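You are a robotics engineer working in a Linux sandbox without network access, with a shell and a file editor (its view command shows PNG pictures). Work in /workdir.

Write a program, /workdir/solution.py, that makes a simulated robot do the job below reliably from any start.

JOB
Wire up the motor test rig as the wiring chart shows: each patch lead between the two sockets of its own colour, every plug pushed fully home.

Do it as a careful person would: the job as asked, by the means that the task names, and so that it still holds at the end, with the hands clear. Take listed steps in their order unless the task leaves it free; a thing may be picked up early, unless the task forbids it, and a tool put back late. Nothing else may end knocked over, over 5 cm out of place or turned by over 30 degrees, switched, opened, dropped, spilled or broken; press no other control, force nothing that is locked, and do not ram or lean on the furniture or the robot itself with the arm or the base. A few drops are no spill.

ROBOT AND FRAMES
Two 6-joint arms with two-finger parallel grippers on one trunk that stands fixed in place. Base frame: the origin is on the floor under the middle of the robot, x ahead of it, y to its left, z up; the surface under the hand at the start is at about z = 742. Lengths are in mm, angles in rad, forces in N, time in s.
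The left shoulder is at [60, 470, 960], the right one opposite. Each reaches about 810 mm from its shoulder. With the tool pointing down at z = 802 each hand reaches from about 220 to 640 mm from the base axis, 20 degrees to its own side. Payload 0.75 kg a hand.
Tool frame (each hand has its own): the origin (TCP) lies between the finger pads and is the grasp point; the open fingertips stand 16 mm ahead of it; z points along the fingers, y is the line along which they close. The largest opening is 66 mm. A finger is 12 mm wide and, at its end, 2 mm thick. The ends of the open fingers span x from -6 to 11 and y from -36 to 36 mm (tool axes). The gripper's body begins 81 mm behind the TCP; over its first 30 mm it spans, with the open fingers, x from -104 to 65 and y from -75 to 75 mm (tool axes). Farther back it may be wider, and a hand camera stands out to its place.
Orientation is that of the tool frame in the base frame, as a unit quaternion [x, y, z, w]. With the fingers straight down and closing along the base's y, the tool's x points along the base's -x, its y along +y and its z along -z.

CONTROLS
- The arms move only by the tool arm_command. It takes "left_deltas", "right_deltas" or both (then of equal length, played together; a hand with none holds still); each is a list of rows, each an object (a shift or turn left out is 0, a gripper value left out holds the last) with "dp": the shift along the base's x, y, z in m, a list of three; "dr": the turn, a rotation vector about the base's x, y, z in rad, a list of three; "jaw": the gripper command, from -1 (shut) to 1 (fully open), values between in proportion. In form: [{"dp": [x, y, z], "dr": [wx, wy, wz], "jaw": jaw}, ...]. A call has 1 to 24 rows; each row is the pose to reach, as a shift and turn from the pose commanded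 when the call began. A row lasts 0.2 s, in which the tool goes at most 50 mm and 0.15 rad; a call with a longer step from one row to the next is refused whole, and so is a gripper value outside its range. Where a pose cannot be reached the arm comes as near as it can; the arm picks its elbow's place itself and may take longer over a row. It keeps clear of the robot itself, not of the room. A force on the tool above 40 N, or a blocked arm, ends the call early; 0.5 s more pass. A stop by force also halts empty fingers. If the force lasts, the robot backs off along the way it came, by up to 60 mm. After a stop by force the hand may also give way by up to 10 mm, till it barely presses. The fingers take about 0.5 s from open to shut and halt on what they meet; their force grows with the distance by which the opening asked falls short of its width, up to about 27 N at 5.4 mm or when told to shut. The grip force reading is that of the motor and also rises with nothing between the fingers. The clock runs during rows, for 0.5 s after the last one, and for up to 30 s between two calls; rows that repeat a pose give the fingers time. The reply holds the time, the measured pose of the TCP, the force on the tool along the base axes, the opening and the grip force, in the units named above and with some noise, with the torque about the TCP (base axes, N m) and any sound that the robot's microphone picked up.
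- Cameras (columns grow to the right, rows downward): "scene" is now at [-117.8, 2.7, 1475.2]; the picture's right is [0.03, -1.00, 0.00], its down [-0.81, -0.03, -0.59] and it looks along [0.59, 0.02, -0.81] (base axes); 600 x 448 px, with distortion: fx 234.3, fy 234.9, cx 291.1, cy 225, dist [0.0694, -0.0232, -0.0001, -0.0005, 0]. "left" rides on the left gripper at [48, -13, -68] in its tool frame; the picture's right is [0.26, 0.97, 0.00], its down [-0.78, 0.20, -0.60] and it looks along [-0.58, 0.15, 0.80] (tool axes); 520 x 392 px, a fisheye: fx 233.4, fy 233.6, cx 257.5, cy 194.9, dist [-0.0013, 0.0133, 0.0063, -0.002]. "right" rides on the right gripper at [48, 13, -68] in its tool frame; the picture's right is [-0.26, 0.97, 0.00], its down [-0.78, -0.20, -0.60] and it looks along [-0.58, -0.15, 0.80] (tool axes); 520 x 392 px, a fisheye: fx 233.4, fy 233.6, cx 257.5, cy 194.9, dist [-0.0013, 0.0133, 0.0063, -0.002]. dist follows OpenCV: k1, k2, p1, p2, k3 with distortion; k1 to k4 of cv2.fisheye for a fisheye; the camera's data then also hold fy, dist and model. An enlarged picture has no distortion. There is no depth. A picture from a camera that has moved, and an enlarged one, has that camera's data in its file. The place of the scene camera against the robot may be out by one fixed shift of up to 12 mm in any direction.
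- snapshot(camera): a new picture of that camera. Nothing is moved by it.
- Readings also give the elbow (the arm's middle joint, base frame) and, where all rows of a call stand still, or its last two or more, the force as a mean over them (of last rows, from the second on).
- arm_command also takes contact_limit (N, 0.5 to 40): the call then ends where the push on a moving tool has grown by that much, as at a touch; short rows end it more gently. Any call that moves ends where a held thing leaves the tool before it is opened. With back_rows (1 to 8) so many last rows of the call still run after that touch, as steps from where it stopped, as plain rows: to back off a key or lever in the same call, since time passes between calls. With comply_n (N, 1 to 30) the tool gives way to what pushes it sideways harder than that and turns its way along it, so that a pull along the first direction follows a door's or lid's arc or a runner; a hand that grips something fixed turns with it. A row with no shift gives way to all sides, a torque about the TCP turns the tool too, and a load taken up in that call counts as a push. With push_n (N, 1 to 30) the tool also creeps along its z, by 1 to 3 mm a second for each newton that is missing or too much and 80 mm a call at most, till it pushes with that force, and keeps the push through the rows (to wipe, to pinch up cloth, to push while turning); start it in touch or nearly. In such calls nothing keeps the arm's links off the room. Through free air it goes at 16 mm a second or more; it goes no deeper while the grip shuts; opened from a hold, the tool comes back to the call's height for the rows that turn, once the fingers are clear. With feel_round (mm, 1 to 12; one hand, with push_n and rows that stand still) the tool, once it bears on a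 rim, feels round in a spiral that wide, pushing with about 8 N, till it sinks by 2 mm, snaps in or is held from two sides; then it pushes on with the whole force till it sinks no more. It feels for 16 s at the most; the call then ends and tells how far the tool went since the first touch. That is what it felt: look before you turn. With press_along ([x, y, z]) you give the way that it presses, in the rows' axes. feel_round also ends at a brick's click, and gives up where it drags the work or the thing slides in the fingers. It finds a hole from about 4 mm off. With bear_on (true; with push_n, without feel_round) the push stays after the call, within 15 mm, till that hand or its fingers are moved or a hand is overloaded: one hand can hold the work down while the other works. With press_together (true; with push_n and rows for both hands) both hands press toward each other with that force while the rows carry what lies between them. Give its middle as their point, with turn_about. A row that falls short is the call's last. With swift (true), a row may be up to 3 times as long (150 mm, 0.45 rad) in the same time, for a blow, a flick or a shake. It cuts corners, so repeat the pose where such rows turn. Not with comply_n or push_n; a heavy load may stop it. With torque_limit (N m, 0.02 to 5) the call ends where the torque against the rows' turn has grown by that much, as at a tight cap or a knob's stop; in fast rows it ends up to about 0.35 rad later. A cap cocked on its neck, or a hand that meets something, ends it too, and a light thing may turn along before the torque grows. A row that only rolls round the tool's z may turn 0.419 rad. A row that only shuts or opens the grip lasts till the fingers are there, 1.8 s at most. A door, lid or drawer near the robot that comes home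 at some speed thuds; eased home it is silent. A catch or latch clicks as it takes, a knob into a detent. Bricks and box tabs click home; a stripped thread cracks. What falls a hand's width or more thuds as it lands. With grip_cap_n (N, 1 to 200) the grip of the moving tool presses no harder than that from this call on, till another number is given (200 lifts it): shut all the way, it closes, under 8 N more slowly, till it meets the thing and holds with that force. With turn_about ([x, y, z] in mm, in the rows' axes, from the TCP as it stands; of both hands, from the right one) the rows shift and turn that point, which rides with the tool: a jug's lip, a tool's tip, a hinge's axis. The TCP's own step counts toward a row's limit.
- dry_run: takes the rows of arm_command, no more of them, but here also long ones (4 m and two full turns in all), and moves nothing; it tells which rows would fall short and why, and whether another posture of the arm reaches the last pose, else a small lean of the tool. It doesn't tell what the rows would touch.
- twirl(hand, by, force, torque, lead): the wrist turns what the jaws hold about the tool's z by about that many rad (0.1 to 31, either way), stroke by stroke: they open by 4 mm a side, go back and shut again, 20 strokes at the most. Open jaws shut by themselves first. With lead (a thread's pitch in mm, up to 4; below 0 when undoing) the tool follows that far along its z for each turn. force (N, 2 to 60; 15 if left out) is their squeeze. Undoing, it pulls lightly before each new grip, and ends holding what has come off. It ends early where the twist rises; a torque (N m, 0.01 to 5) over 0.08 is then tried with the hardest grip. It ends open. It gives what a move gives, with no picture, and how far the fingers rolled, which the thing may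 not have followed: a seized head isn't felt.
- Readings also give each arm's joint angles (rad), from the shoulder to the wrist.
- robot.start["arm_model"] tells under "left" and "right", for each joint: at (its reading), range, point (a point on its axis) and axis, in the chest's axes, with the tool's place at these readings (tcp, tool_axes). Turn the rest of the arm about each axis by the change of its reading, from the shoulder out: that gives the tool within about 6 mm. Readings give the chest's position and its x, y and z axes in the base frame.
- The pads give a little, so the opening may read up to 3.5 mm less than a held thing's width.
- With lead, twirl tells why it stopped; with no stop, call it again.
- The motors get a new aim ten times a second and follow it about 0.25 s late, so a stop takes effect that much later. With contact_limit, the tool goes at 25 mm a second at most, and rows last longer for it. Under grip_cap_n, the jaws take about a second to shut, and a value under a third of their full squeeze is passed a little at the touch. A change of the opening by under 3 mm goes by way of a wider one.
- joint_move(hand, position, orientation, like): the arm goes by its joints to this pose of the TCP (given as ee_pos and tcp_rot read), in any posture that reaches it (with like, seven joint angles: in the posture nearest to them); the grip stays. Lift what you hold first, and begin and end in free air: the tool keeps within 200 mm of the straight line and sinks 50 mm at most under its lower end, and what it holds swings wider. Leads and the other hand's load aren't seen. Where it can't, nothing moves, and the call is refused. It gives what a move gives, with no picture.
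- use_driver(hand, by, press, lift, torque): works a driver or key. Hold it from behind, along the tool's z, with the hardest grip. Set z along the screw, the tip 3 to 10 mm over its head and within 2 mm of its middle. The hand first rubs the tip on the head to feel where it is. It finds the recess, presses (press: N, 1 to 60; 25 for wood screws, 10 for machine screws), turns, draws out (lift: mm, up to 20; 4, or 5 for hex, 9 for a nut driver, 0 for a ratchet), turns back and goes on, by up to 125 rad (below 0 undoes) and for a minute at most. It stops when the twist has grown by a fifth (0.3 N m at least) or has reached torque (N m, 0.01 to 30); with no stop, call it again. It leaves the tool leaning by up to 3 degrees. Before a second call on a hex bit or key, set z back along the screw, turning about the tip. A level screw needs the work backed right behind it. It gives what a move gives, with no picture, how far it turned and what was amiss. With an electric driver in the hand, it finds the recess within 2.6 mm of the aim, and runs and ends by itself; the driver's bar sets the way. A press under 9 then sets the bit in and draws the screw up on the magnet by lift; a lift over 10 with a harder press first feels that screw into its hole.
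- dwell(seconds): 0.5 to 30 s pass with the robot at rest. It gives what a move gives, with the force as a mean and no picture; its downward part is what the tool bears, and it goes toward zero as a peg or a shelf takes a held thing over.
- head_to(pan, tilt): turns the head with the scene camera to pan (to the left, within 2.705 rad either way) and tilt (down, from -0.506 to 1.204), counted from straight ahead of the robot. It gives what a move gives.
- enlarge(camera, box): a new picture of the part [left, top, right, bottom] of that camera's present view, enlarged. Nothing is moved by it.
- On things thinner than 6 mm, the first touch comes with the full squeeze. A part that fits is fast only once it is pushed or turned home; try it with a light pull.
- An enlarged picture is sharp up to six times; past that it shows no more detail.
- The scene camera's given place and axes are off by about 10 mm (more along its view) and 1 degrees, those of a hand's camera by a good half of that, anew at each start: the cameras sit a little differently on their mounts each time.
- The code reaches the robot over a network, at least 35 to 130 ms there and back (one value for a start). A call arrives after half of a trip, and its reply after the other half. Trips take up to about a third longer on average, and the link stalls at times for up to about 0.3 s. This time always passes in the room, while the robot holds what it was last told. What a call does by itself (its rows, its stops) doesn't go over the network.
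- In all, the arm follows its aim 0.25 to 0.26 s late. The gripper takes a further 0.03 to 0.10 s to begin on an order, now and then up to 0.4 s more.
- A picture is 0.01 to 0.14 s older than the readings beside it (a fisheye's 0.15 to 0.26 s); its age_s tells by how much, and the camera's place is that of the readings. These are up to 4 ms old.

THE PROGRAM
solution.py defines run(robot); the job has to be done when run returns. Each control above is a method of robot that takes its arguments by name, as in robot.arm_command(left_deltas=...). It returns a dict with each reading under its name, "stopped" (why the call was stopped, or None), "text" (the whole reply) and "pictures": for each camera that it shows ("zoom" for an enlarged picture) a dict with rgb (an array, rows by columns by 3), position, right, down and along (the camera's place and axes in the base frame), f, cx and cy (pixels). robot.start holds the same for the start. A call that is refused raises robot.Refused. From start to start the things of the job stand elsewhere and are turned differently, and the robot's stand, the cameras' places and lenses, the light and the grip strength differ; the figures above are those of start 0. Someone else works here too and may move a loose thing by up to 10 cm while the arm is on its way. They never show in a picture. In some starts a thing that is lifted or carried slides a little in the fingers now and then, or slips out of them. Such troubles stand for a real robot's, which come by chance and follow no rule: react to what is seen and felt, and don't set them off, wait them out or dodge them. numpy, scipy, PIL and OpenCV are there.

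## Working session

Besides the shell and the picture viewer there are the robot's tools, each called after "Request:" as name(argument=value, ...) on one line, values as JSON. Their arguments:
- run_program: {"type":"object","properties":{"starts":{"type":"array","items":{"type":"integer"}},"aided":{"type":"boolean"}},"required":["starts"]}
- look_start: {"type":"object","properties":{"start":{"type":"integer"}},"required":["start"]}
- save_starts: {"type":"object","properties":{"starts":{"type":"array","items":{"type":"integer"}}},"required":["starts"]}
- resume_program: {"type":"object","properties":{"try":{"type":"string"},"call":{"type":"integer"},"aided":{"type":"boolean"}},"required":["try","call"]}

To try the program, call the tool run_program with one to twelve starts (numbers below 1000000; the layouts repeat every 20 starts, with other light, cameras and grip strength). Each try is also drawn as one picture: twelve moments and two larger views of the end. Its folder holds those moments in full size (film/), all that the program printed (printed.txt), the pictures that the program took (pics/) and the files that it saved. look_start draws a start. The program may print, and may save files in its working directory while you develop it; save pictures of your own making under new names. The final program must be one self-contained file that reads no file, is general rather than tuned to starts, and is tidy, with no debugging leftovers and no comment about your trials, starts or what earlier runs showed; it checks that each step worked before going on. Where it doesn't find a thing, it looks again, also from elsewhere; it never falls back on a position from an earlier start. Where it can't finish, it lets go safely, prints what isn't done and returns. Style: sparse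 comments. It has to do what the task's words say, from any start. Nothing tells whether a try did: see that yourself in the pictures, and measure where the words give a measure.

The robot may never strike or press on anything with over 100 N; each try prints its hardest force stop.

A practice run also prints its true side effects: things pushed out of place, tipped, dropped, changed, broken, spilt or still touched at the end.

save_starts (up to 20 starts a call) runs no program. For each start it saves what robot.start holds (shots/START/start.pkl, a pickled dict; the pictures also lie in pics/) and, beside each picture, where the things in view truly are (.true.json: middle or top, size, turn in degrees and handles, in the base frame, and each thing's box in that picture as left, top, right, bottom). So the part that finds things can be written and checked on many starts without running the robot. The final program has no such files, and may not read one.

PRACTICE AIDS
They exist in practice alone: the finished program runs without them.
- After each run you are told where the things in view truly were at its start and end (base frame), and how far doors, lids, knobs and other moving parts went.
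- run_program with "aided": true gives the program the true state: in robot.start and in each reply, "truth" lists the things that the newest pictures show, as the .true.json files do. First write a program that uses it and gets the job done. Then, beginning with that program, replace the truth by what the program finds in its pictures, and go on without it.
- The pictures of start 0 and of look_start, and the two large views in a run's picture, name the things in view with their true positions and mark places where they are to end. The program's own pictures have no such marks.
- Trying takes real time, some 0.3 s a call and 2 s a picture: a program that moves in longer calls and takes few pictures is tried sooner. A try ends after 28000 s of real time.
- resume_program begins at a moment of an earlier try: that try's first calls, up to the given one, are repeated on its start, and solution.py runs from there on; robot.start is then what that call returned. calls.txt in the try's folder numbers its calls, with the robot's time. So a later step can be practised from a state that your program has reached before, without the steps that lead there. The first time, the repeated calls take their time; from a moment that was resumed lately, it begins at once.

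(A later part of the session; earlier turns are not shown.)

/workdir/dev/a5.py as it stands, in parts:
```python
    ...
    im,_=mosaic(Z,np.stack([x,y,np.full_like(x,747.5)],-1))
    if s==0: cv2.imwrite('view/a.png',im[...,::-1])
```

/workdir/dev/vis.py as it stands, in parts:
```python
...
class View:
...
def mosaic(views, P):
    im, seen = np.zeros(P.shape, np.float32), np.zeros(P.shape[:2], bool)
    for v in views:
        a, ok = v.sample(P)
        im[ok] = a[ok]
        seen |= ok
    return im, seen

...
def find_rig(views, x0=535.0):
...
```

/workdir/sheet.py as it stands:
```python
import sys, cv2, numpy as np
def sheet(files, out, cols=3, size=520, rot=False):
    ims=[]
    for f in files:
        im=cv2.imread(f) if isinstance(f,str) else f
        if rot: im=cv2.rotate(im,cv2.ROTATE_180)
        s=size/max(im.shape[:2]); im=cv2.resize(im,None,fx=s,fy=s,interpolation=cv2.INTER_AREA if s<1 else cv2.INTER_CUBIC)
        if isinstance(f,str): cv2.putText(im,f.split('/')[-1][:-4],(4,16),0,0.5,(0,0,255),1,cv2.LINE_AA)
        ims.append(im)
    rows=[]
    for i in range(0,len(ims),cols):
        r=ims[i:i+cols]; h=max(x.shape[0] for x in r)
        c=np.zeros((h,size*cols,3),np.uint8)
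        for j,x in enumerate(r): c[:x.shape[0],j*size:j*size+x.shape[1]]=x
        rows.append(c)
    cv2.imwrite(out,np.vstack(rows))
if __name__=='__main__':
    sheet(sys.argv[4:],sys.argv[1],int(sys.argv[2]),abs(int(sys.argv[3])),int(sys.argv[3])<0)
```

Request:
run_program(starts=[4,5,6,7,8,9,10,12,15,16,17,18], aided=true)

```text
start 4: the program ran to its end; ended at 33 s after 39 calls; force stops 0; side effects: none; picture: runs/006_start4/film.png
truly, at the start (base frame, mm): red patch lead middle [285.0, 149.0, 745.0]; red plug middle [397.0, 168.0, 748.0], turned -92.0 degrees; red plug middle [397.0, 125.0, 748.0], turned -91.0 degrees; black patch lead middle [331.0, 383.0, 744.0]; black plug middle [445.0, 383.0, 748.0], turned -101.0 degrees; black plug middle [437.0, 341.0, 748.0], turned -101.0 degrees; yellow patch lead middle [307.0, -30.0, 744.0]; yellow plug middle [417.0, 3.0, 748.0], turned -84.0 degrees; yellow plug middle [421.0, -39.0, 748.0], turned -84.0 degrees; green patch lead middle [319.0, 213.0, 744.0]; green plug middle [429.0, 246.0, 748.0], turned -84.0 degrees; green plug middle [433.0, 204.0, 748.0], turned -84.0 degrees; white patch lead middle [358.0, 120.0, 744.0]; white plug middle [470.0, 145.0, 748.0], turned -88.0 degrees; white plug middle [471.0, 103.0, 748.0], turned -88.0 degrees; blue patch lead middle [276.0, -242.0, 744.0]
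truly, at the end (base frame, mm): red patch lead middle [285.0, 149.0, 745.0]; red plug middle [397.0, 168.0, 748.0], turned -92.0 degrees; red plug middle [397.0, 125.0, 748.0], turned -91.0 degrees; black patch lead middle [331.0, 383.0, 744.0]; black plug middle [445.0, 383.0, 748.0], turned -101.0 degrees; black plug middle [437.0, 341.0, 748.0], turned -101.0 degrees; yellow patch lead middle [307.0, -30.0, 744.0]; yellow plug middle [417.0, 3.0, 748.0], turned -84.0 degrees; yellow plug middle [421.0, -39.0, 748.0], turned -84.0 degrees; green patch lead middle [319.0, 213.0, 744.0]; green plug middle [429.0, 246.0, 748.0], turned -84.0 degrees; green plug middle [433.0, 204.0, 748.0], turned -84.0 degrees; white patch lead middle [358.0, 120.0, 744.0]; white plug middle [470.0, 145.0, 748.0], turned -88.0 degrees; white plug middle [471.0, 103.0, 748.0], turned -88.0 degrees; blue patch lead middle [276.0, -242.0, 744.0]

start 5: the program ran to its end; ended at 33 s after 39 calls; force stops 0; side effects: none; picture: runs/006_start5/film.png
truly, at the start (base frame, mm): red patch lead middle [342.0, 259.0, 744.0]; red plug middle [456.0, 265.0, 748.0], turned -98.0 degrees; red plug middle [451.0, 223.0, 748.0], turned -98.0 degrees; black patch lead middle [331.0, 488.0, 744.0]; black plug middle [436.0, 444.0, 748.0], turned -123.0 degrees; black plug middle [413.0, 408.0, 748.0], turned -123.0 degrees; yellow patch lead middle [361.0, 78.0, 744.0]; yellow plug middle [472.0, 105.0, 748.0], turned -87.0 degrees; yellow plug middle [474.0, 63.0, 748.0], turned -87.0 degrees; green patch lead middle [275.0, 344.0, 744.0]; green plug middle [390.0, 350.0, 748.0], turned -98.0 degrees; green plug middle [384.0, 308.0, 748.0], turned -98.0 degrees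; white patch lead middle [283.0, 143.0, 744.0]; white plug middle [391.0, 179.0, 748.0], turned -82.0 degrees; white plug middle [397.0, 137.0, 748.0], turned -82.0 degrees; blue patch lead middle [283.0, -135.0, 744.0]
truly, at the end (base frame, mm): red patch lead middle [342.0, 259.0, 744.0]; red plug middle [456.0, 265.0, 748.0], turned -98.0 degrees; red plug middle [451.0, 223.0, 748.0], turned -98.0 degrees; black patch lead middle [331.0, 488.0, 744.0]; black plug middle [436.0, 444.0, 748.0], turned -123.0 degrees; black plug middle [413.0, 408.0, 748.0], turned -123.0 degrees; yellow patch lead middle [361.0, 78.0, 744.0]; yellow plug middle [472.0, 105.0, 748.0], turned -87.0 degrees; yellow plug middle [474.0, 63.0, 748.0], turned -87.0 degrees; green patch lead middle [275.0, 344.0, 744.0]; green plug middle [390.0, 350.0, 748.0], turned -98.0 degrees; green plug middle [384.0, 308.0, 748.0], turned -98.0 degrees; white patch lead middle [283.0, 143.0, 744.0]; white plug middle [391.0, 179.0, 748.0], turned -82.0 degrees; white plug middle [397.0, 137.0, 748.0], turned -82.0 degrees; blue patch lead middle [283.0, -135.0, 744.0]

start 6: the program ran to its end; ended at 32 s after 39 calls; force stops 0; side effects: none; picture: runs/006_start6/film.png
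truly, at the start (base frame, mm): red patch lead middle [279.0, 122.0, 744.0]; red plug middle [392.0, 104.0, 748.0], turned -110.0 degrees; red plug middle [378.0, 64.0, 748.0], turned -110.0 degrees; black patch lead middle [441.0, 284.0, 744.0]; black plug middle [546.0, 329.0, 748.0], turned -77.0 degrees; black plug middle [555.0, 288.0, 748.0], turned -77.0 degrees; yellow patch lead middle [338.0, -139.0, 745.0]; yellow plug middle [426.0, -67.0, 748.0], turned -65.0 degrees; yellow plug middle [448.0, -103.0, 748.0], turned -61.0 degrees; green patch lead middle [350.0, 234.0, 744.0]; green plug middle [458.0, 195.0, 748.0], turned -120.0 degrees; green plug middle [436.0, 159.0, 748.0], turned -120.0 degrees; white patch lead middle [356.0, -16.0, 744.0]; white plug middle [465.0, 19.0, 748.0], turned -83.0 degrees; white plug middle [471.0, -23.0, 748.0], turned -83.0 degrees; blue patch lead middle [292.0, -203.0, 746.0]
truly, at the end (base frame, mm): red patch lead middle [279.0, 122.0, 744.0]; red plug middle [392.0, 104.0, 748.0], turned -110.0 degrees; red plug middle [378.0, 64.0, 748.0], turned -110.0 degrees; black patch lead middle [441.0, 284.0, 744.0]; black plug middle [546.0, 329.0, 748.0], turned -77.0 degrees; black plug middle [555.0, 288.0, 748.0], turned -77.0 degrees; yellow patch lead middle [338.0, -139.0, 745.0]; yellow plug middle [426.0, -67.0, 748.0], turned -65.0 degrees; yellow plug middle [448.0, -103.0, 748.0], turned -61.0 degrees; green patch lead middle [350.0, 234.0, 744.0]; green plug middle [458.0, 195.0, 748.0], turned -120.0 degrees; green plug middle [436.0, 159.0, 748.0], turned -120.0 degrees; white patch lead middle [356.0, -16.0, 744.0]; white plug middle [465.0, 19.0, 748.0], turned -83.0 degrees; white plug middle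 [471.0, -23.0, 748.0], turned -83.0 degrees; blue patch lead middle [292.0, -203.0, 746.0]

start 7: the program ran to its end; ended at 32 s after 39 calls; force stops 0; side effects: none; picture: runs/006_start7/film.png
truly, at the start (base frame, mm): red patch lead middle [347.0, 153.0, 744.0]; red plug middle [461.0, 161.0, 748.0], turned -97.0 degrees; red plug middle [456.0, 119.0, 748.0], turned -97.0 degrees; black patch lead middle [366.0, 286.0, 744.0]; black plug middle [454.0, 357.0, 748.0], turned -67.0 degrees; black plug middle [476.0, 320.0, 748.0], turned -60.0 degrees; yellow patch lead middle [294.0, -7.0, 744.0]; yellow plug middle [408.0, 4.0, 748.0], turned -95.0 degrees; yellow plug middle [404.0, -38.0, 748.0], turned -95.0 degrees; green patch lead middle [295.0, 254.0, 745.0]; green plug middle [407.0, 248.0, 748.0], turned -104.0 degrees; green plug middle [400.0, 206.0, 748.0], turned -105.0 degrees; white patch lead middle [307.0, 62.0, 744.0]; white plug middle [419.0, 88.0, 748.0], turned -87.0 degrees; white plug middle [421.0, 46.0, 748.0], turned -87.0 degrees; blue patch lead middle [288.0, -235.0, 744.0]
truly, at the end (base frame, mm): red patch lead middle [347.0, 153.0, 744.0]; red plug middle [461.0, 161.0, 748.0], turned -97.0 degrees; red plug middle [456.0, 119.0, 748.0], turned -97.0 degrees; black patch lead middle [366.0, 286.0, 744.0]; black plug middle [454.0, 357.0, 748.0], turned -67.0 degrees; black plug middle [476.0, 320.0, 748.0], turned -60.0 degrees; yellow patch lead middle [294.0, -7.0, 744.0]; yellow plug middle [408.0, 4.0, 748.0], turned -95.0 degrees; yellow plug middle [404.0, -38.0, 748.0], turned -95.0 degrees; green patch lead middle [295.0, 254.0, 745.0]; green plug middle [407.0, 248.0, 748.0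], turned -104.0 degrees; green plug middle [400.0, 206.0, 748.0], turned -105.0 degrees; white patch lead middle [307.0, 62.0, 744.0]; white plug middle [419.0, 88.0, 748.0], turned -87.0 degrees; white plug middle [421.0, 46.0, 748.0], turned -87.0 degrees; blue patch lead middle [288.0, -235.0, 744.0]

start 8: the program ran to its end; ended at 32 s after 39 calls; force stops 0; side effects: none; picture: runs/006_start8/film.png
truly, at the start (base frame, mm): red patch lead middle [259.0, 1.0, 745.0]; red plug middle [355.0, 57.0, 748.0], turned -73.0 degrees; red plug middle [372.0, 26.0, 751.0], turned -67.0 degrees; black patch lead middle [434.0, 214.0, 744.0]; black plug middle [512.0, 296.0, 748.0], turned -52.0 degrees; black plug middle [539.0, 263.0, 748.0], turned -52.0 degrees; yellow patch lead middle [334.0, -136.0, 745.0]; yellow plug middle [445.0, -101.0, 748.0], turned -85.0 degrees; yellow plug middle [446.0, -142.0, 748.0], turned -82.0 degrees; green patch lead middle [323.0, 122.0, 744.0]; green plug middle [431.0, 158.0, 748.0], turned -82.0 degrees; green plug middle [437.0, 117.0, 748.0], turned -82.0 degrees; white patch lead middle [339.0, 25.0, 745.0]; white plug middle [451.0, 5.0, 748.0], turned -107.0 degrees; white plug middle [439.0, -27.0, 748.0], turned -112.0 degrees; blue patch lead middle [316.0, -286.0, 744.0]
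truly, at the end (base frame, mm): red patch lead middle [259.0, 1.0, 745.0]; red plug middle [355.0, 57.0, 748.0], turned -73.0 degrees; red plug middle [372.0, 26.0, 751.0], turned -67.0 degrees; black patch lead middle [434.0, 214.0, 744.0]; black plug middle [512.0, 296.0, 748.0], turned -52.0 degrees; black plug middle [539.0, 263.0, 748.0], turned -52.0 degrees; yellow patch lead middle [334.0, -136.0, 745.0]; yellow plug middle [445.0, -101.0, 748.0], turned -85.0 degrees; yellow plug middle [446.0, -142.0, 748.0], turned -82.0 degrees; green patch lead middle [323.0, 122.0, 744.0]; green plug middle [431.0, 158.0, 748.0], turned -82.0 degrees; green plug middle [437.0, 117.0, 748.0], turned -82.0 degrees; white patch lead middle [339.0, 25.0, 745.0]; white plug middle [451.0, 5.0, 748.0], turned -107.0 degrees; white plug middle [439.0, -27.0, 748.0], turned -112.0 degrees; blue patch lead middle [316.0, -286.0, 744.0]

start 9: the program ran to its end; ended at 33 s after 39 calls; force stops 0; side effects: none; picture: runs/006_start9/film.png
truly, at the start (base frame, mm): red patch lead middle [275.0, 76.0, 744.0]; red plug middle [390.0, 74.0, 748.0], turned -102.0 degrees; red plug middle [381.0, 33.0, 748.0], turned -101.0 degrees; black patch lead middle [334.0, 246.0, 744.0]; black plug middle [448.0, 241.0, 748.0], turned -103.0 degrees; black plug middle [439.0, 200.0, 748.0], turned -103.0 degrees; yellow patch lead middle [289.0, -167.0, 744.0]; yellow plug middle [389.0, -111.0, 748.0], turned -71.0 degrees; yellow plug middle [402.0, -150.0, 748.0], turned -71.0 degrees; green patch lead middle [257.0, 135.0, 744.0]; green plug middle [370.0, 152.0, 748.0], turned -92.0 degrees; green plug middle [369.0, 110.0, 748.0], turned -92.0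 degrees; white patch lead middle [361.0, 3.0, 744.0]; white plug middle [474.0, 22.0, 748.0], turned -91.0 degrees; white plug middle [473.0, -20.0, 748.0], turned -91.0 degrees; blue patch lead middle [339.0, -276.0, 745.0]
truly, at the end (base frame, mm): red patch lead middle [275.0, 76.0, 744.0]; red plug middle [390.0, 74.0, 748.0], turned -102.0 degrees; red plug middle [381.0, 33.0, 748.0], turned -101.0 degrees; black patch lead middle [334.0, 246.0, 744.0]; black plug middle [448.0, 241.0, 748.0], turned -103.0 degrees; black plug middle [439.0, 200.0, 748.0], turned -103.0 degrees; yellow patch lead middle [289.0, -167.0, 744.0]; yellow plug middle [389.0, -111.0, 748.0], turned -71.0 degrees; yellow plug middle [402.0, -150.0, 748.0], turned -71.0 degrees; green patch lead middle [257.0, 135.0, 744.0]; green plug middle [370.0, 152.0, 748.0], turned -92.0 degrees; green plug middle [369.0, 110.0, 748.0], turned -92.0 degrees; white patch lead middle [361.0, 3.0, 744.0]; white plug middle [474.0, 22.0, 748.0], turned -91.0 degrees; white plug middle [473.0, -20.0, 748.0], turned -91.0 degrees; blue patch lead middle [339.0, -276.0, 745.0]

start 10: the program ran to its end; ended at 33 s after 39 calls; force stops 0; side effects: none; picture: runs/006_start10/film.png
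truly, at the start (base frame, mm): red patch lead middle [344.0, 177.0, 744.0]; red plug middle [456.0, 201.0, 748.0], turned -88.0 degrees; red plug middle [457.0, 159.0, 748.0], turned -88.0 degrees; black patch lead middle [464.0, 397.0, 744.0]; black plug middle [572.0, 433.0, 748.0], turned -82.0 degrees; black plug middle [578.0, 392.0, 748.0], turned -82.0 degrees; yellow patch lead middle [353.0, -4.0, 744.0]; yellow plug middle [459.0, 36.0, 748.0], turned -80.0 degrees; yellow plug middle [467.0, -5.0, 748.0], turned -80.0 degrees; green patch lead middle [281.0, 339.0, 744.0]; green plug middle [392.0, 310.0, 748.0], turned -115.0 degrees; green plug middle [374.0, 272.0, 748.0], turned -115.0 degrees; white patch lead middle [355.0, 113.0, 744.0]; white plug middle [470.0, 116.0, 748.0], turned -99.0 degrees; white plug middle [463.0, 75.0, 748.0], turned -99.0 degrees; blue patch lead middle [322.0, -182.0, 744.0]
truly, at the end (base frame, mm): red patch lead middle [344.0, 177.0, 744.0]; red plug middle [456.0, 201.0, 748.0], turned -88.0 degrees; red plug middle [457.0, 159.0, 748.0], turned -88.0 degrees; black patch lead middle [464.0, 397.0, 744.0]; black plug middle [572.0, 433.0, 748.0], turned -82.0 degrees; black plug middle [578.0, 392.0, 748.0], turned -82.0 degrees; yellow patch lead middle [353.0, -4.0, 744.0]; yellow plug middle [459.0, 36.0, 748.0], turned -80.0 degrees; yellow plug middle [467.0, -5.0, 748.0], turned -80.0 degrees; green patch lead middle [281.0, 339.0, 744.0]; green plug middle [392.0, 310.0, 748.0], turned -115.0 degrees; green plug middle [374.0, 272.0, 748.0], turned -115.0 degrees; white patch lead middle [355.0, 113.0, 744.0]; white plug middle [470.0, 116.0, 748.0], turned -99.0 degrees; white plug middle [463.0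, 75.0, 748.0], turned -99.0 degrees; blue patch lead middle [322.0, -182.0, 744.0]

start 12: the program ran to its end; ended at 32 s after 39 calls; force stops 0; side effects: none; picture: runs/006_start12/film.png
truly, at the start (base frame, mm): red patch lead middle [363.0, 201.0, 744.0]; red plug middle [475.0, 223.0, 748.0], turned -90.0 degrees; red plug middle [475.0, 180.0, 748.0], turned -90.0 degrees; black patch lead middle [408.0, 462.0, 744.0]; black plug middle [521.0, 449.0, 748.0], turned -107.0 degrees; black plug middle [509.0, 409.0, 748.0], turned -107.0 degrees; yellow patch lead middle [341.0, 0.0, 744.0]; yellow plug middle [449.0, 38.0, 748.0], turned -81.0 degrees; yellow plug middle [455.0, -3.0, 748.0], turned -81.0 degrees; green patch lead middle [362.0, 347.0, 744.0]; green plug middle [476.0, 354.0, 748.0], turned -97.0 degrees; green plug middle [471.0, 312.0, 748.0], turned -97.0 degrees; white patch lead middle [303.0, 66.0, 744.0]; white plug middle [405.0, 120.0, 748.0], turned -73.0 degrees; white plug middle [417.0, 79.0, 748.0], turned -73.0 degrees; blue patch lead middle [279.0, -130.0, 746.0]
truly, at the end (base frame, mm): red patch lead middle [363.0, 201.0, 744.0]; red plug middle [475.0, 223.0, 748.0], turned -90.0 degrees; red plug middle [475.0, 180.0, 748.0], turned -90.0 degrees; black patch lead middle [408.0, 462.0, 744.0]; black plug middle [521.0, 449.0, 748.0], turned -107.0 degrees; black plug middle [509.0, 409.0, 748.0], turned -107.0 degrees; yellow patch lead middle [341.0, 0.0, 744.0]; yellow plug middle [449.0, 38.0, 748.0], turned -81.0 degrees; yellow plug middle [455.0, -3.0, 748.0], turned -81.0 degrees; green patch lead middle [362.0, 347.0, 744.0]; green plug middle [476.0, 354.0, 748.0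], turned -97.0 degrees; green plug middle [471.0, 312.0, 748.0], turned -97.0 degrees; white patch lead middle [303.0, 66.0, 744.0]; white plug middle [405.0, 120.0, 748.0], turned -73.0 degrees; white plug middle [417.0, 79.0, 748.0], turned -73.0 degrees; blue patch lead middle [279.0, -130.0, 746.0]

start 15: the program ran to its end; ended at 31 s after 39 calls; force stops 0; side effects: none; picture: runs/006_start15/film.png
truly, at the start (base frame, mm): red patch lead middle [294.0, 128.0, 745.0]; red plug middle [412.0, 110.0, 748.0], turned -113.0 degrees; red plug middle [381.0, 51.0, 748.0], turned -116.0 degrees; black patch lead middle [282.0, 291.0, 745.0]; black plug middle [397.0, 312.0, 748.0], turned -86.0 degrees; black plug middle [391.0, 289.0, 748.0], turned -80.0 degrees; yellow patch lead middle [307.0, -64.0, 744.0]; yellow plug middle [421.0, -56.0, 748.0], turned -97.0 degrees; yellow plug middle [416.0, -98.0, 748.0], turned -97.0 degrees; green patch lead middle [339.0, 239.0, 744.0]; green plug middle [452.0, 222.0, 748.0], turned -107.0 degrees; green plug middle [438.0, 182.0, 748.0], turned -110.0 degrees; white patch lead middle [350.0, 71.0, 744.0]; white plug middle [460.0, 72.0, 748.0], turned -109.0 degrees; white plug middle [459.0, 25.0, 748.0], turned -102.0 degrees; blue patch lead middle [278.0, -226.0, 744.0]
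truly, at the end (base frame, mm): red patch lead middle [294.0, 128.0, 745.0]; red plug middle [412.0, 110.0, 748.0], turned -113.0 degrees; red plug middle [381.0, 51.0, 748.0], turned -116.0 degrees; black patch lead middle [282.0, 291.0, 745.0]; black plug middle [397.0, 312.0, 748.0], turned -86.0 degrees; black plug middle [391.0, 289.0, 748.0], turned -80.0 degrees; yellow patch lead middle [307.0, -64.0, 744.0]; yellow plug middle [421.0, -56.0, 748.0], turned -97.0 degrees; yellow plug middle [416.0, -98.0, 748.0], turned -97.0 degrees; green patch lead middle [339.0, 239.0, 744.0]; green plug middle [452.0, 222.0, 748.0], turned -107.0 degrees; green plug middle [438.0, 182.0, 748.0], turned -110.0 degrees; white patch lead middle [350.0, 71.0, 744.0]; white plug middle [460.0, 72.0, 748.0], turned -109.0 degrees; white plug middle [459.0, 25.0, 748.0], turned -102.0 degrees; blue patch lead middle [278.0, -226.0, 744.0]

start 16: the program ran to its end; ended at 33 s after 39 calls; force stops 0; side effects: none; picture: runs/006_start16/film.png
truly, at the start (base frame, mm): red patch lead middle [320.0, 186.0, 744.0]; red plug middle [429.0, 223.0, 748.0], turned -81.0 degrees; red plug middle [434.0, 182.0, 748.0], turned -85.0 degrees; black patch lead middle [377.0, 483.0, 744.0]; black plug middle [484.0, 442.0, 748.0], turned -121.0 degrees; black plug middle [462.0, 406.0, 748.0], turned -121.0 degrees; yellow patch lead middle [284.0, -2.0, 744.0]; yellow plug middle [395.0, 24.0, 748.0], turned -87.0 degrees; yellow plug middle [397.0, -18.0, 748.0], turned -87.0 degrees; green patch lead middle [354.0, 257.0, 744.0]; green plug middle [448.0, 321.0, 748.0], turned -66.0 degrees; green plug middle [465.0, 282.0, 748.0], turned -66.0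 degrees; white patch lead middle [305.0, 122.0, 744.0]; white plug middle [414.0, 123.0, 748.0], turned -100.0 degrees; white plug middle [417.0, 84.0, 748.0], turned -105.0 degrees; blue patch lead middle [266.0, -147.0, 744.0]
truly, at the end (base frame, mm): red patch lead middle [320.0, 186.0, 744.0]; red plug middle [429.0, 223.0, 748.0], turned -81.0 degrees; red plug middle [434.0, 182.0, 748.0], turned -85.0 degrees; black patch lead middle [377.0, 483.0, 744.0]; black plug middle [484.0, 442.0, 748.0], turned -121.0 degrees; black plug middle [462.0, 406.0, 748.0], turned -121.0 degrees; yellow patch lead middle [284.0, -2.0, 744.0]; yellow plug middle [395.0, 24.0, 748.0], turned -87.0 degrees; yellow plug middle [397.0, -18.0, 748.0], turned -87.0 degrees; green patch lead middle [354.0, 257.0, 744.0]; green plug middle [448.0, 321.0, 748.0], turned -66.0 degrees; green plug middle [465.0, 282.0, 748.0], turned -66.0 degrees; white patch lead middle [305.0, 122.0, 744.0]; white plug middle [414.0, 123.0, 748.0], turned -100.0 degrees; white plug middle [417.0, 84.0, 748.0], turned -105.0 degrees; blue patch lead middle [266.0, -147.0, 744.0]

start 17: the program ran to its end; ended at 34 s after 39 calls; force stops 0; side effects: none; picture: runs/006_start17/film.png
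truly, at the start (base frame, mm): red patch lead middle [264.0, 68.0, 744.0]; red plug middle [372.0, 105.0, 748.0], turned -81.0 degrees; red plug middle [379.0, 64.0, 748.0], turned -81.0 degrees; black patch lead middle [340.0, 354.0, 744.0]; black plug middle [446.0, 312.0, 748.0], turned -122.0 degrees; black plug middle [424.0, 276.0, 748.0], turned -122.0 degrees; yellow patch lead middle [287.0, -92.0, 744.0]; yellow plug middle [400.0, -73.0, 748.0], turned -91.0 degrees; yellow plug middle [399.0, -115.0, 748.0], turned -91.0 degrees; green patch lead middle [282.0, 189.0, 744.0]; green plug middle [395.0, 205.0, 748.0], turned -93.0 degrees; green plug middle [393.0, 163.0, 748.0], turned -93.0 degrees; white patch lead middle [278.0, -11.0, 744.0]; white plug middle [391.0, 5.0, 748.0], turned -93.0 degrees; white plug middle [389.0, -37.0, 748.0], turned -93.0 degrees; blue patch lead middle [341.0, -232.0, 744.0]
truly, at the end (base frame, mm): red patch lead middle [264.0, 68.0, 744.0]; red plug middle [372.0, 105.0, 748.0], turned -81.0 degrees; red plug middle [379.0, 64.0, 748.0], turned -81.0 degrees; black patch lead middle [340.0, 354.0, 744.0]; black plug middle [446.0, 312.0, 748.0], turned -122.0 degrees; black plug middle [424.0, 276.0, 748.0], turned -122.0 degrees; yellow patch lead middle [287.0, -92.0, 744.0]; yellow plug middle [400.0, -73.0, 748.0], turned -91.0 degrees; yellow plug middle [399.0, -115.0, 748.0], turned -91.0 degrees; green patch lead middle [282.0, 189.0, 744.0]; green plug middle [395.0, 205.0, 748.0], turned -93.0 degrees; green plug middle [393.0, 163.0, 748.0], turned -93.0 degrees; white patch lead middle [278.0, -11.0, 744.0]; white plug middle [391.0, 5.0, 748.0], turned -93.0 degrees; white plug middle [389.0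, -37.0, 748.0], turned -93.0 degrees; blue patch lead middle [341.0, -232.0, 744.0]

start 18: the program ran to its end; ended at 35 s after 39 calls; force stops 0; side effects: none; picture: runs/006_start18/film.png
truly, at the start (base frame, mm): red patch lead middle [332.0, 164.0, 744.0]; red plug middle [446.0, 165.0, 748.0], turned -100.0 degrees; red plug middle [439.0, 124.0, 748.0], turned -100.0 degrees; black patch lead middle [254.0, 262.0, 744.0]; black plug middle [352.0, 321.0, 748.0], turned -69.0 degrees; black plug middle [367.0, 282.0, 748.0], turned -69.0 degrees; yellow patch lead middle [320.0, -17.0, 744.0]; yellow plug middle [434.0, -17.0, 748.0], turned -100.0 degrees; yellow plug middle [426.0, -58.0, 748.0], turned -100.0 degrees; green patch lead middle [356.0, 254.0, 748.0]; green plug middle [470.0, 255.0, 748.0], turned -102.0 degrees; green plug middle [461.0, 214.0, 748.0], turned -102.0 degrees; white patch lead middle [344.0, 40.0, 744.0]; white plug middle [456.0, 60.0, 748.0], turned -91.0 degrees; white plug middle [456.0, 17.0, 748.0], turned -91.0 degrees; blue patch lead middle [320.0, -217.0, 744.0]
truly, at the end (base frame, mm): red patch lead middle [332.0, 164.0, 744.0]; red plug middle [446.0, 165.0, 748.0], turned -100.0 degrees; red plug middle [439.0, 124.0, 748.0], turned -100.0 degrees; black patch lead middle [254.0, 262.0, 744.0]; black plug middle [352.0, 321.0, 748.0], turned -69.0 degrees; black plug middle [367.0, 282.0, 748.0], turned -69.0 degrees; yellow patch lead middle [320.0, -17.0, 744.0]; yellow plug middle [434.0, -17.0, 748.0], turned -100.0 degrees; yellow plug middle [426.0, -58.0, 748.0], turned -100.0 degrees; green patch lead middle [356.0, 254.0, 748.0]; green plug middle [470.0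, 255.0, 748.0], turned -102.0 degrees; green plug middle [461.0, 214.0, 748.0], turned -102.0 degrees; white patch lead middle [344.0, 40.0, 744.0]; white plug middle [456.0, 60.0, 748.0], turned -91.0 degrees; white plug middle [456.0, 17.0, 748.0], turned -91.0 degrees; blue patch lead middle [320.0, -217.0, 744.0]
```

```bash
cd /workdir
cat > dev/a7.py <<'EOF'
import sys,pickle,json,time,glob; sys.path.insert(0,'dev')
from vis import *
np.set_printoptions(precision=1, suppress=True, linewidth=200)
ims=[]; out={}
for f in sorted(glob.glob('runs/00[56]_start*/log.pkl')):
    s=int(f.split('start')[1].split('/')[0])
    L=pickle.load(open(f,'rb'))
    Z=[View(e[2]) for e in L if e[0]=='zoom' and e[1]=='scene']
    S,T,r=find_rig(Z)
    for v in Z: v.T=T
    x,y=np.meshgrid(np.arange(640,240,-1.),np.arange(540,-560,-1.),indexing='ij')
    im,ok=mosaic(Z,np.stack([x,y,np.full_like(x,747.5)],-1))
    th=L[0][2]['truth']
    out[s]=(S,T,[e[2] for e in L if e[0]=='zoom' and e[1]=='scene'],th)
    print(s,S[0],r.x[:3],np.degrees(r.x[3:]),np.median(im[ok],0))
    im=im.astype(np.uint8); cv2.putText(im,str(s),(5,25),0,0.9,(255,0,0),2); ims.append(cv2.resize(im,None,fx=0.75,fy=0.75,interpolation=cv2.INTER_AREA))
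pickle.dump(out,open('dev/scenes.pkl','wb'))
cv2.imwrite('view/a.png',np.vstack([np.hstack(ims[i:i+2]) for i in range(4,16,2)])[...,::-1])
EOF
python3 dev/a7.py
```

```text
0 [520.4 255.2 782. ] [-5.2 -7.4  5.9] [ 0.6 -0.  -0.1] [142. 173. 157.]
1 [491.1 156.9 782. ] [-6.8  4.8  7.8] [-0.1 -0.  -0.2] [141. 170. 151.]
2 [536.6 365.9 782. ] [ 6.4 -9.  -6.8] [0.4 0.  0.4] [124. 143. 116.]
3 [527.6 205.8 782. ] [ 20.9 -15.9 -22.9] [0.3 0.  0.8] [126. 149. 129.]
10 [553.6 304.8 782. ] [ 27.4 -16.2 -28.5] [1.  0.  0.4] [106. 130. 107.]
12 [525.8 341.  782. ] [ 4.4  7.5 -5.1] [ 0.4  0.  -1.1] [125. 141. 122.]
15 [526.2 199.8 782. ] [  9.8 -11.7 -10.9] [0.2 0.  0.7] [151. 167. 144.]
16 [531.4 304.2 782. ] [ 14.5 -13.1 -15.6] [0.9 0.  0.1] [141. 164. 143.]
17 [548.4 209.9 782. ] [ 2.  -2.3 -1.7] [ 0.4 -0.  -0.2] [131. 151. 124.]
18 [543.6 242.  782. ] [  9.  -16.2  -9.8] [0.3 0.  1. ] [138. 164. 145.]
4 [540.6 255.4 782. ] [  5.4 -15.6  -5.5] [ 1.  -0.   0.2] [120. 147. 124.]
5 [532.7 373.6 782. ] [ 18.2  -0.  -19.1] [-0.4 -0.   0.6] [127. 147. 123.]
6 [493.3 232.3 782. ] [ 1.1 12.9 -1. ] [-0.4 -0.  -0.8] [117. 146. 125.]
7 [510.3 287.2 782. ] [ 11.8  16.2 -13. ] [-0.7 -0.  -0.7] [116. 138. 121.]
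8 [522.9 178.6 782. ] [-2.1  3.2  2.1] [-0.2  0.   0. ] [126. 156. 140.]
9 [512.8 180.2 782. ] [ 2.3  3.1 -3.3] [-0.6  0.1  0.3] [171. 186. 152.]
```

View /workdir/view/a.png

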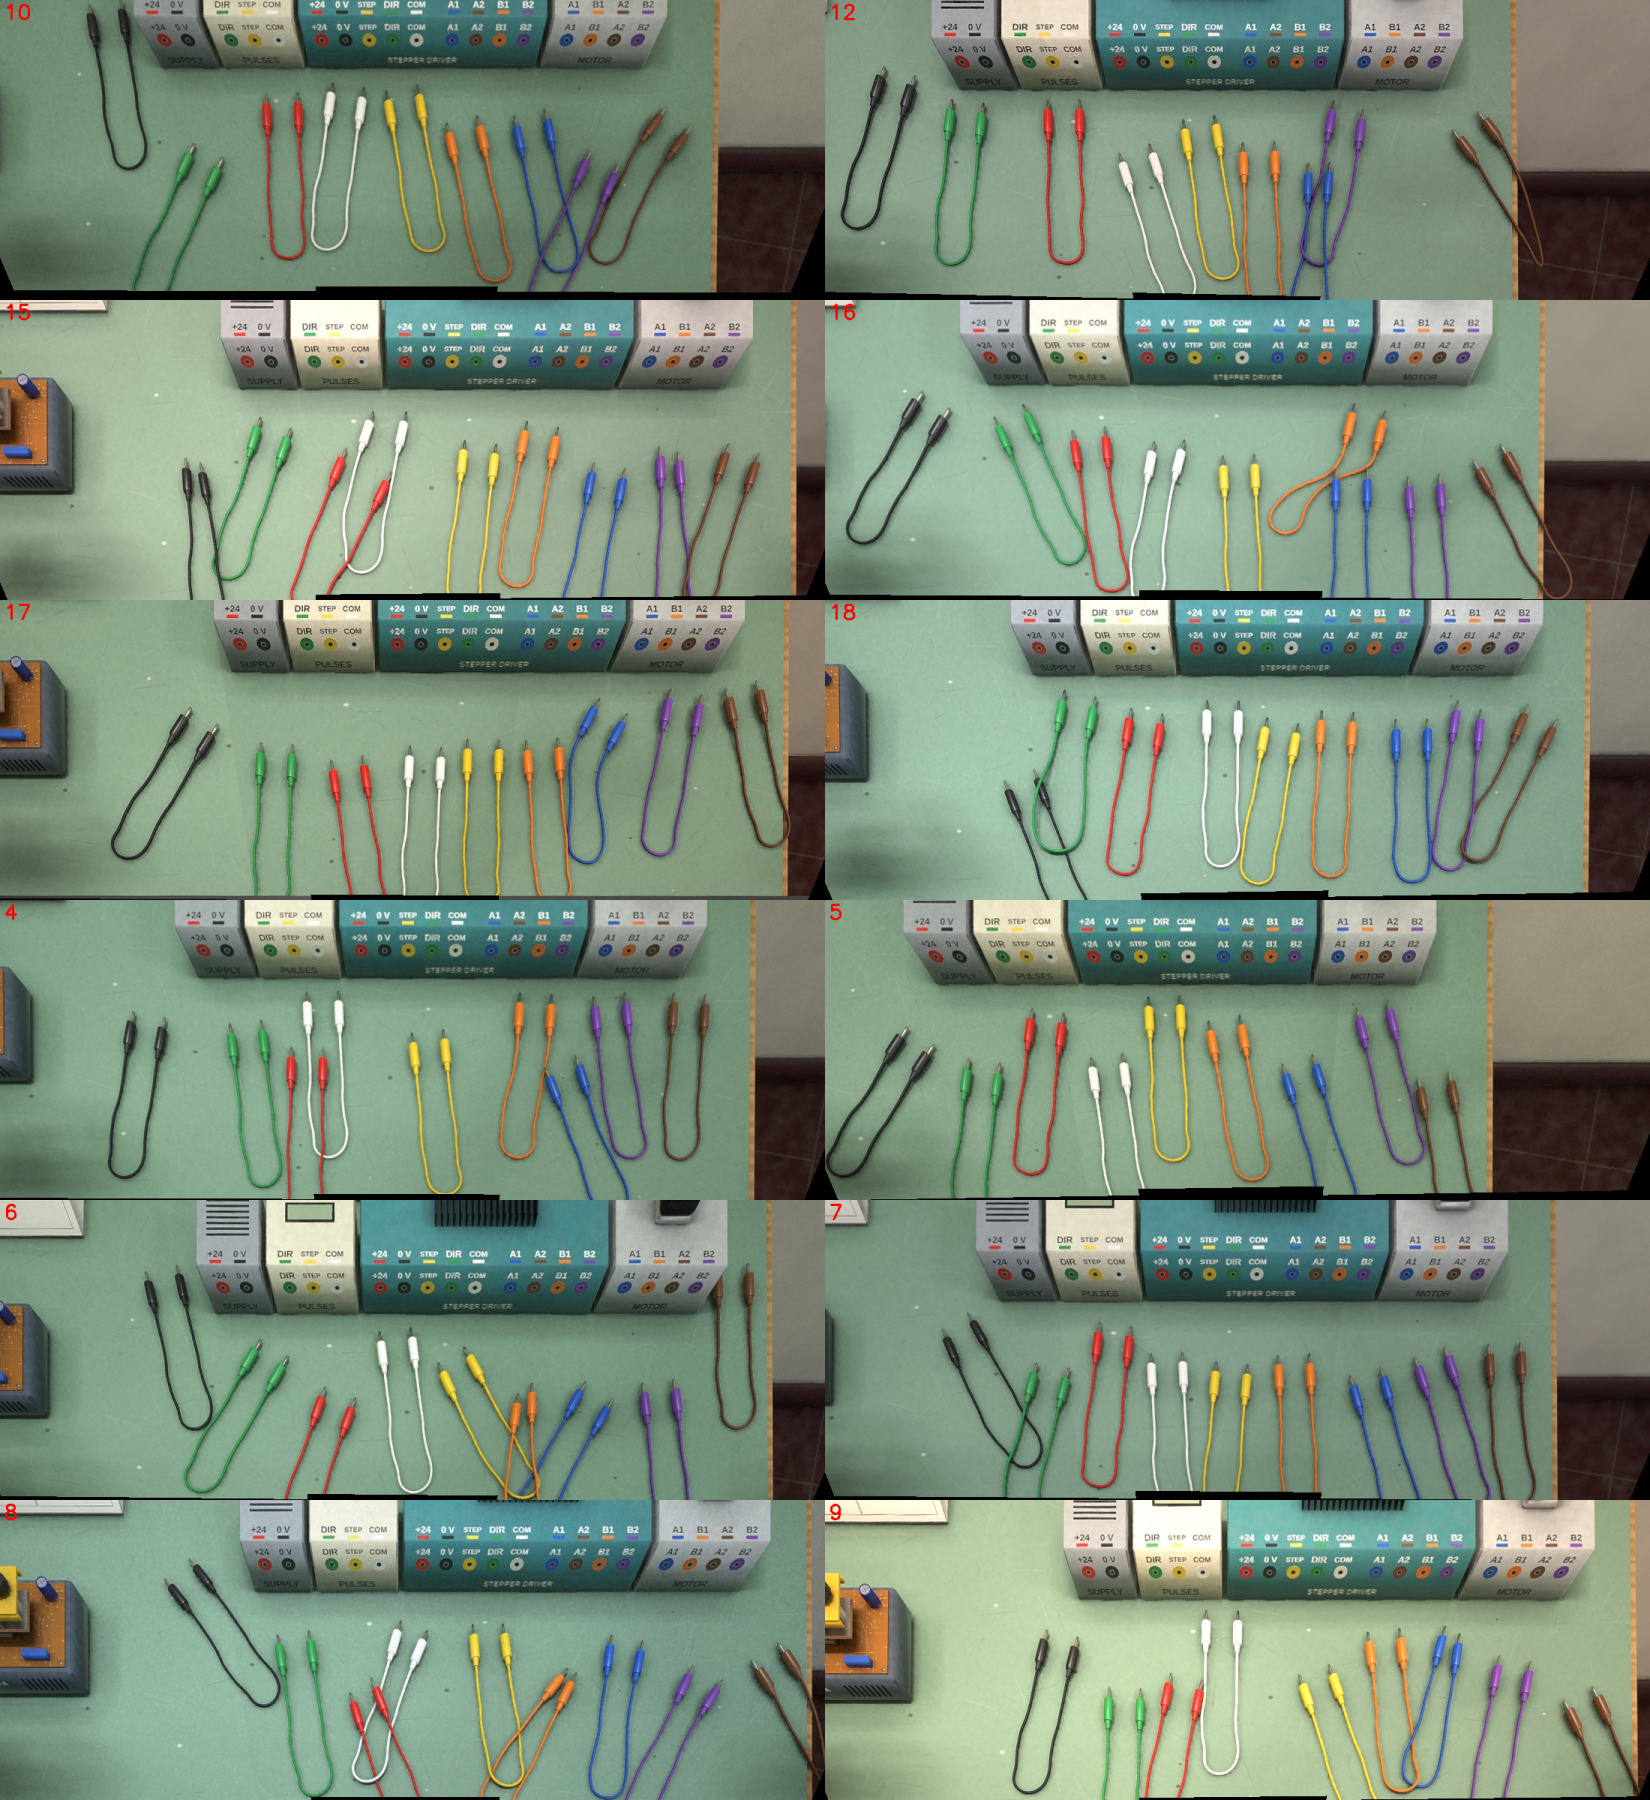

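```bash
cd /workdir; cat >> dev/vis.py <<'EOF'

def mat_colour(rgb):
    c = rgb.reshape(-1, 3)[::7].astype(np.float32) + 1
    a, b = c[:, 0] / c[:, 1], c[:, 2] / c[:, 1]
    c = c[(a > 0.68) & (a < 0.96) & (b > 0.72) & (b < 1.02) & (c[:, 1] > 70) & (c[:, 1] < 250)]
    return np.median(c, 0) if len(c) > 50 else np.array([135., 160, 138])

def tone(rgb, mat):
    l = np.log(rgb / mat + 0.1) - np.log(1.1)
    return np.stack([l[..., 0] - l[..., 1], l[..., 2] - l[..., 1], l.mean(-1)], -1)
EOF
cat > dev/a8.py <<'EOF'
import sys,pickle,json,time,glob; sys.path.insert(0,'dev')
from vis import *
np.set_printoptions(precision=2, suppress=True, linewidth=200)
D=pickle.load(open('dev/scenes.pkl','rb'))
PRO=dict(red=(200,45,45),green=(50,150,75),yellow=(215,195,50),orange=(215,130,60),blue=(40,90,190),purple=(115,60,170),brown=(115,72,50),black=(42,42,45),white=(230,228,225),mat=(135,160,138))
N=list(PRO); PT=tone(np.array([PRO[n] for n in N],float),np.array([135.,160,138]))
def stats(ims):
    acc={n:[] for n in N}
    for im,k in ims:
        mat=mat_colour(im); t=tone(cv2.GaussianBlur(im.astype('f4'),(0,0),0.8),mat)
        lab=(((t[...,None,:]-PT)*[1,1,0.5])**2).sum(-1).argmin(-1)
        for i,n in enumerate(N):
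            m=cv2.morphologyEx((lab==i).astype('u1'),cv2.MORPH_OPEN,np.ones((k,k))); m=cv2.erode(m,np.ones((3,3)))
            nn,cc,st,_=cv2.connectedComponentsWithStats(m)
            for j in range(1,nn):
                if n=='mat' or 2*k*k<st[j,4]<30*k*k: acc[n].append(t[cc==j][::(50 if n=='mat' else 1)])
    for n in N:
        if not acc[n]: continue
        a=np.vstack(acc[n]); med=np.array([np.median(x,0) for x in acc[n]])
        print(n.ljust(7),len(acc[n]),'pix',*[np.percentile(a[:,i],[2,50,98]) for i in range(3)],'| blob',*[np.percentile(med[:,i],[3,97]) for i in range(3)])
ims=[]
for s,(S,T,Z,th) in D.items():
    Z=[View(z) for z in Z]
    for v in Z: v.T=T
    x,y=np.meshgrid(np.arange(S[0,0]-8,290,-.7),np.arange(S[0,1]+140,S[-1,1]-50,-.7),indexing='ij')
    ims.append((mosaic(Z,np.stack([x,y,np.full_like(x,747.5)],-1))[0],9))
stats(ims); print('hand')
ims=[]; sh=[]
for f in sorted(glob.glob('runs/006_start*/log.pkl')):
    L=pickle.load(open(f,'rb'))
    for e in L:
        if e[0]=='zoom' and e[1]!='scene' and e[3][e[1]+'_finger_gap']<30: ims.append((e[2]['rgb'][:330],19)); sh.append(e[2]['rgb'][...,::-1].copy())
stats(ims)
from sheet import sheet
sheet(sh[1::5][:15],'view/a.png',5,330,True)
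EOF
PYTHONPATH=. python3 dev/a8.py
```

```text
Traceback (most recent call last):
  File "/workdir/dev/a8.py", line 2, in <module>
    from vis import *
  File "/workdir/dev/vis.py", line 1, in <module>
    import cv2
ModuleNotFoundError: No module named 'cv2'
```

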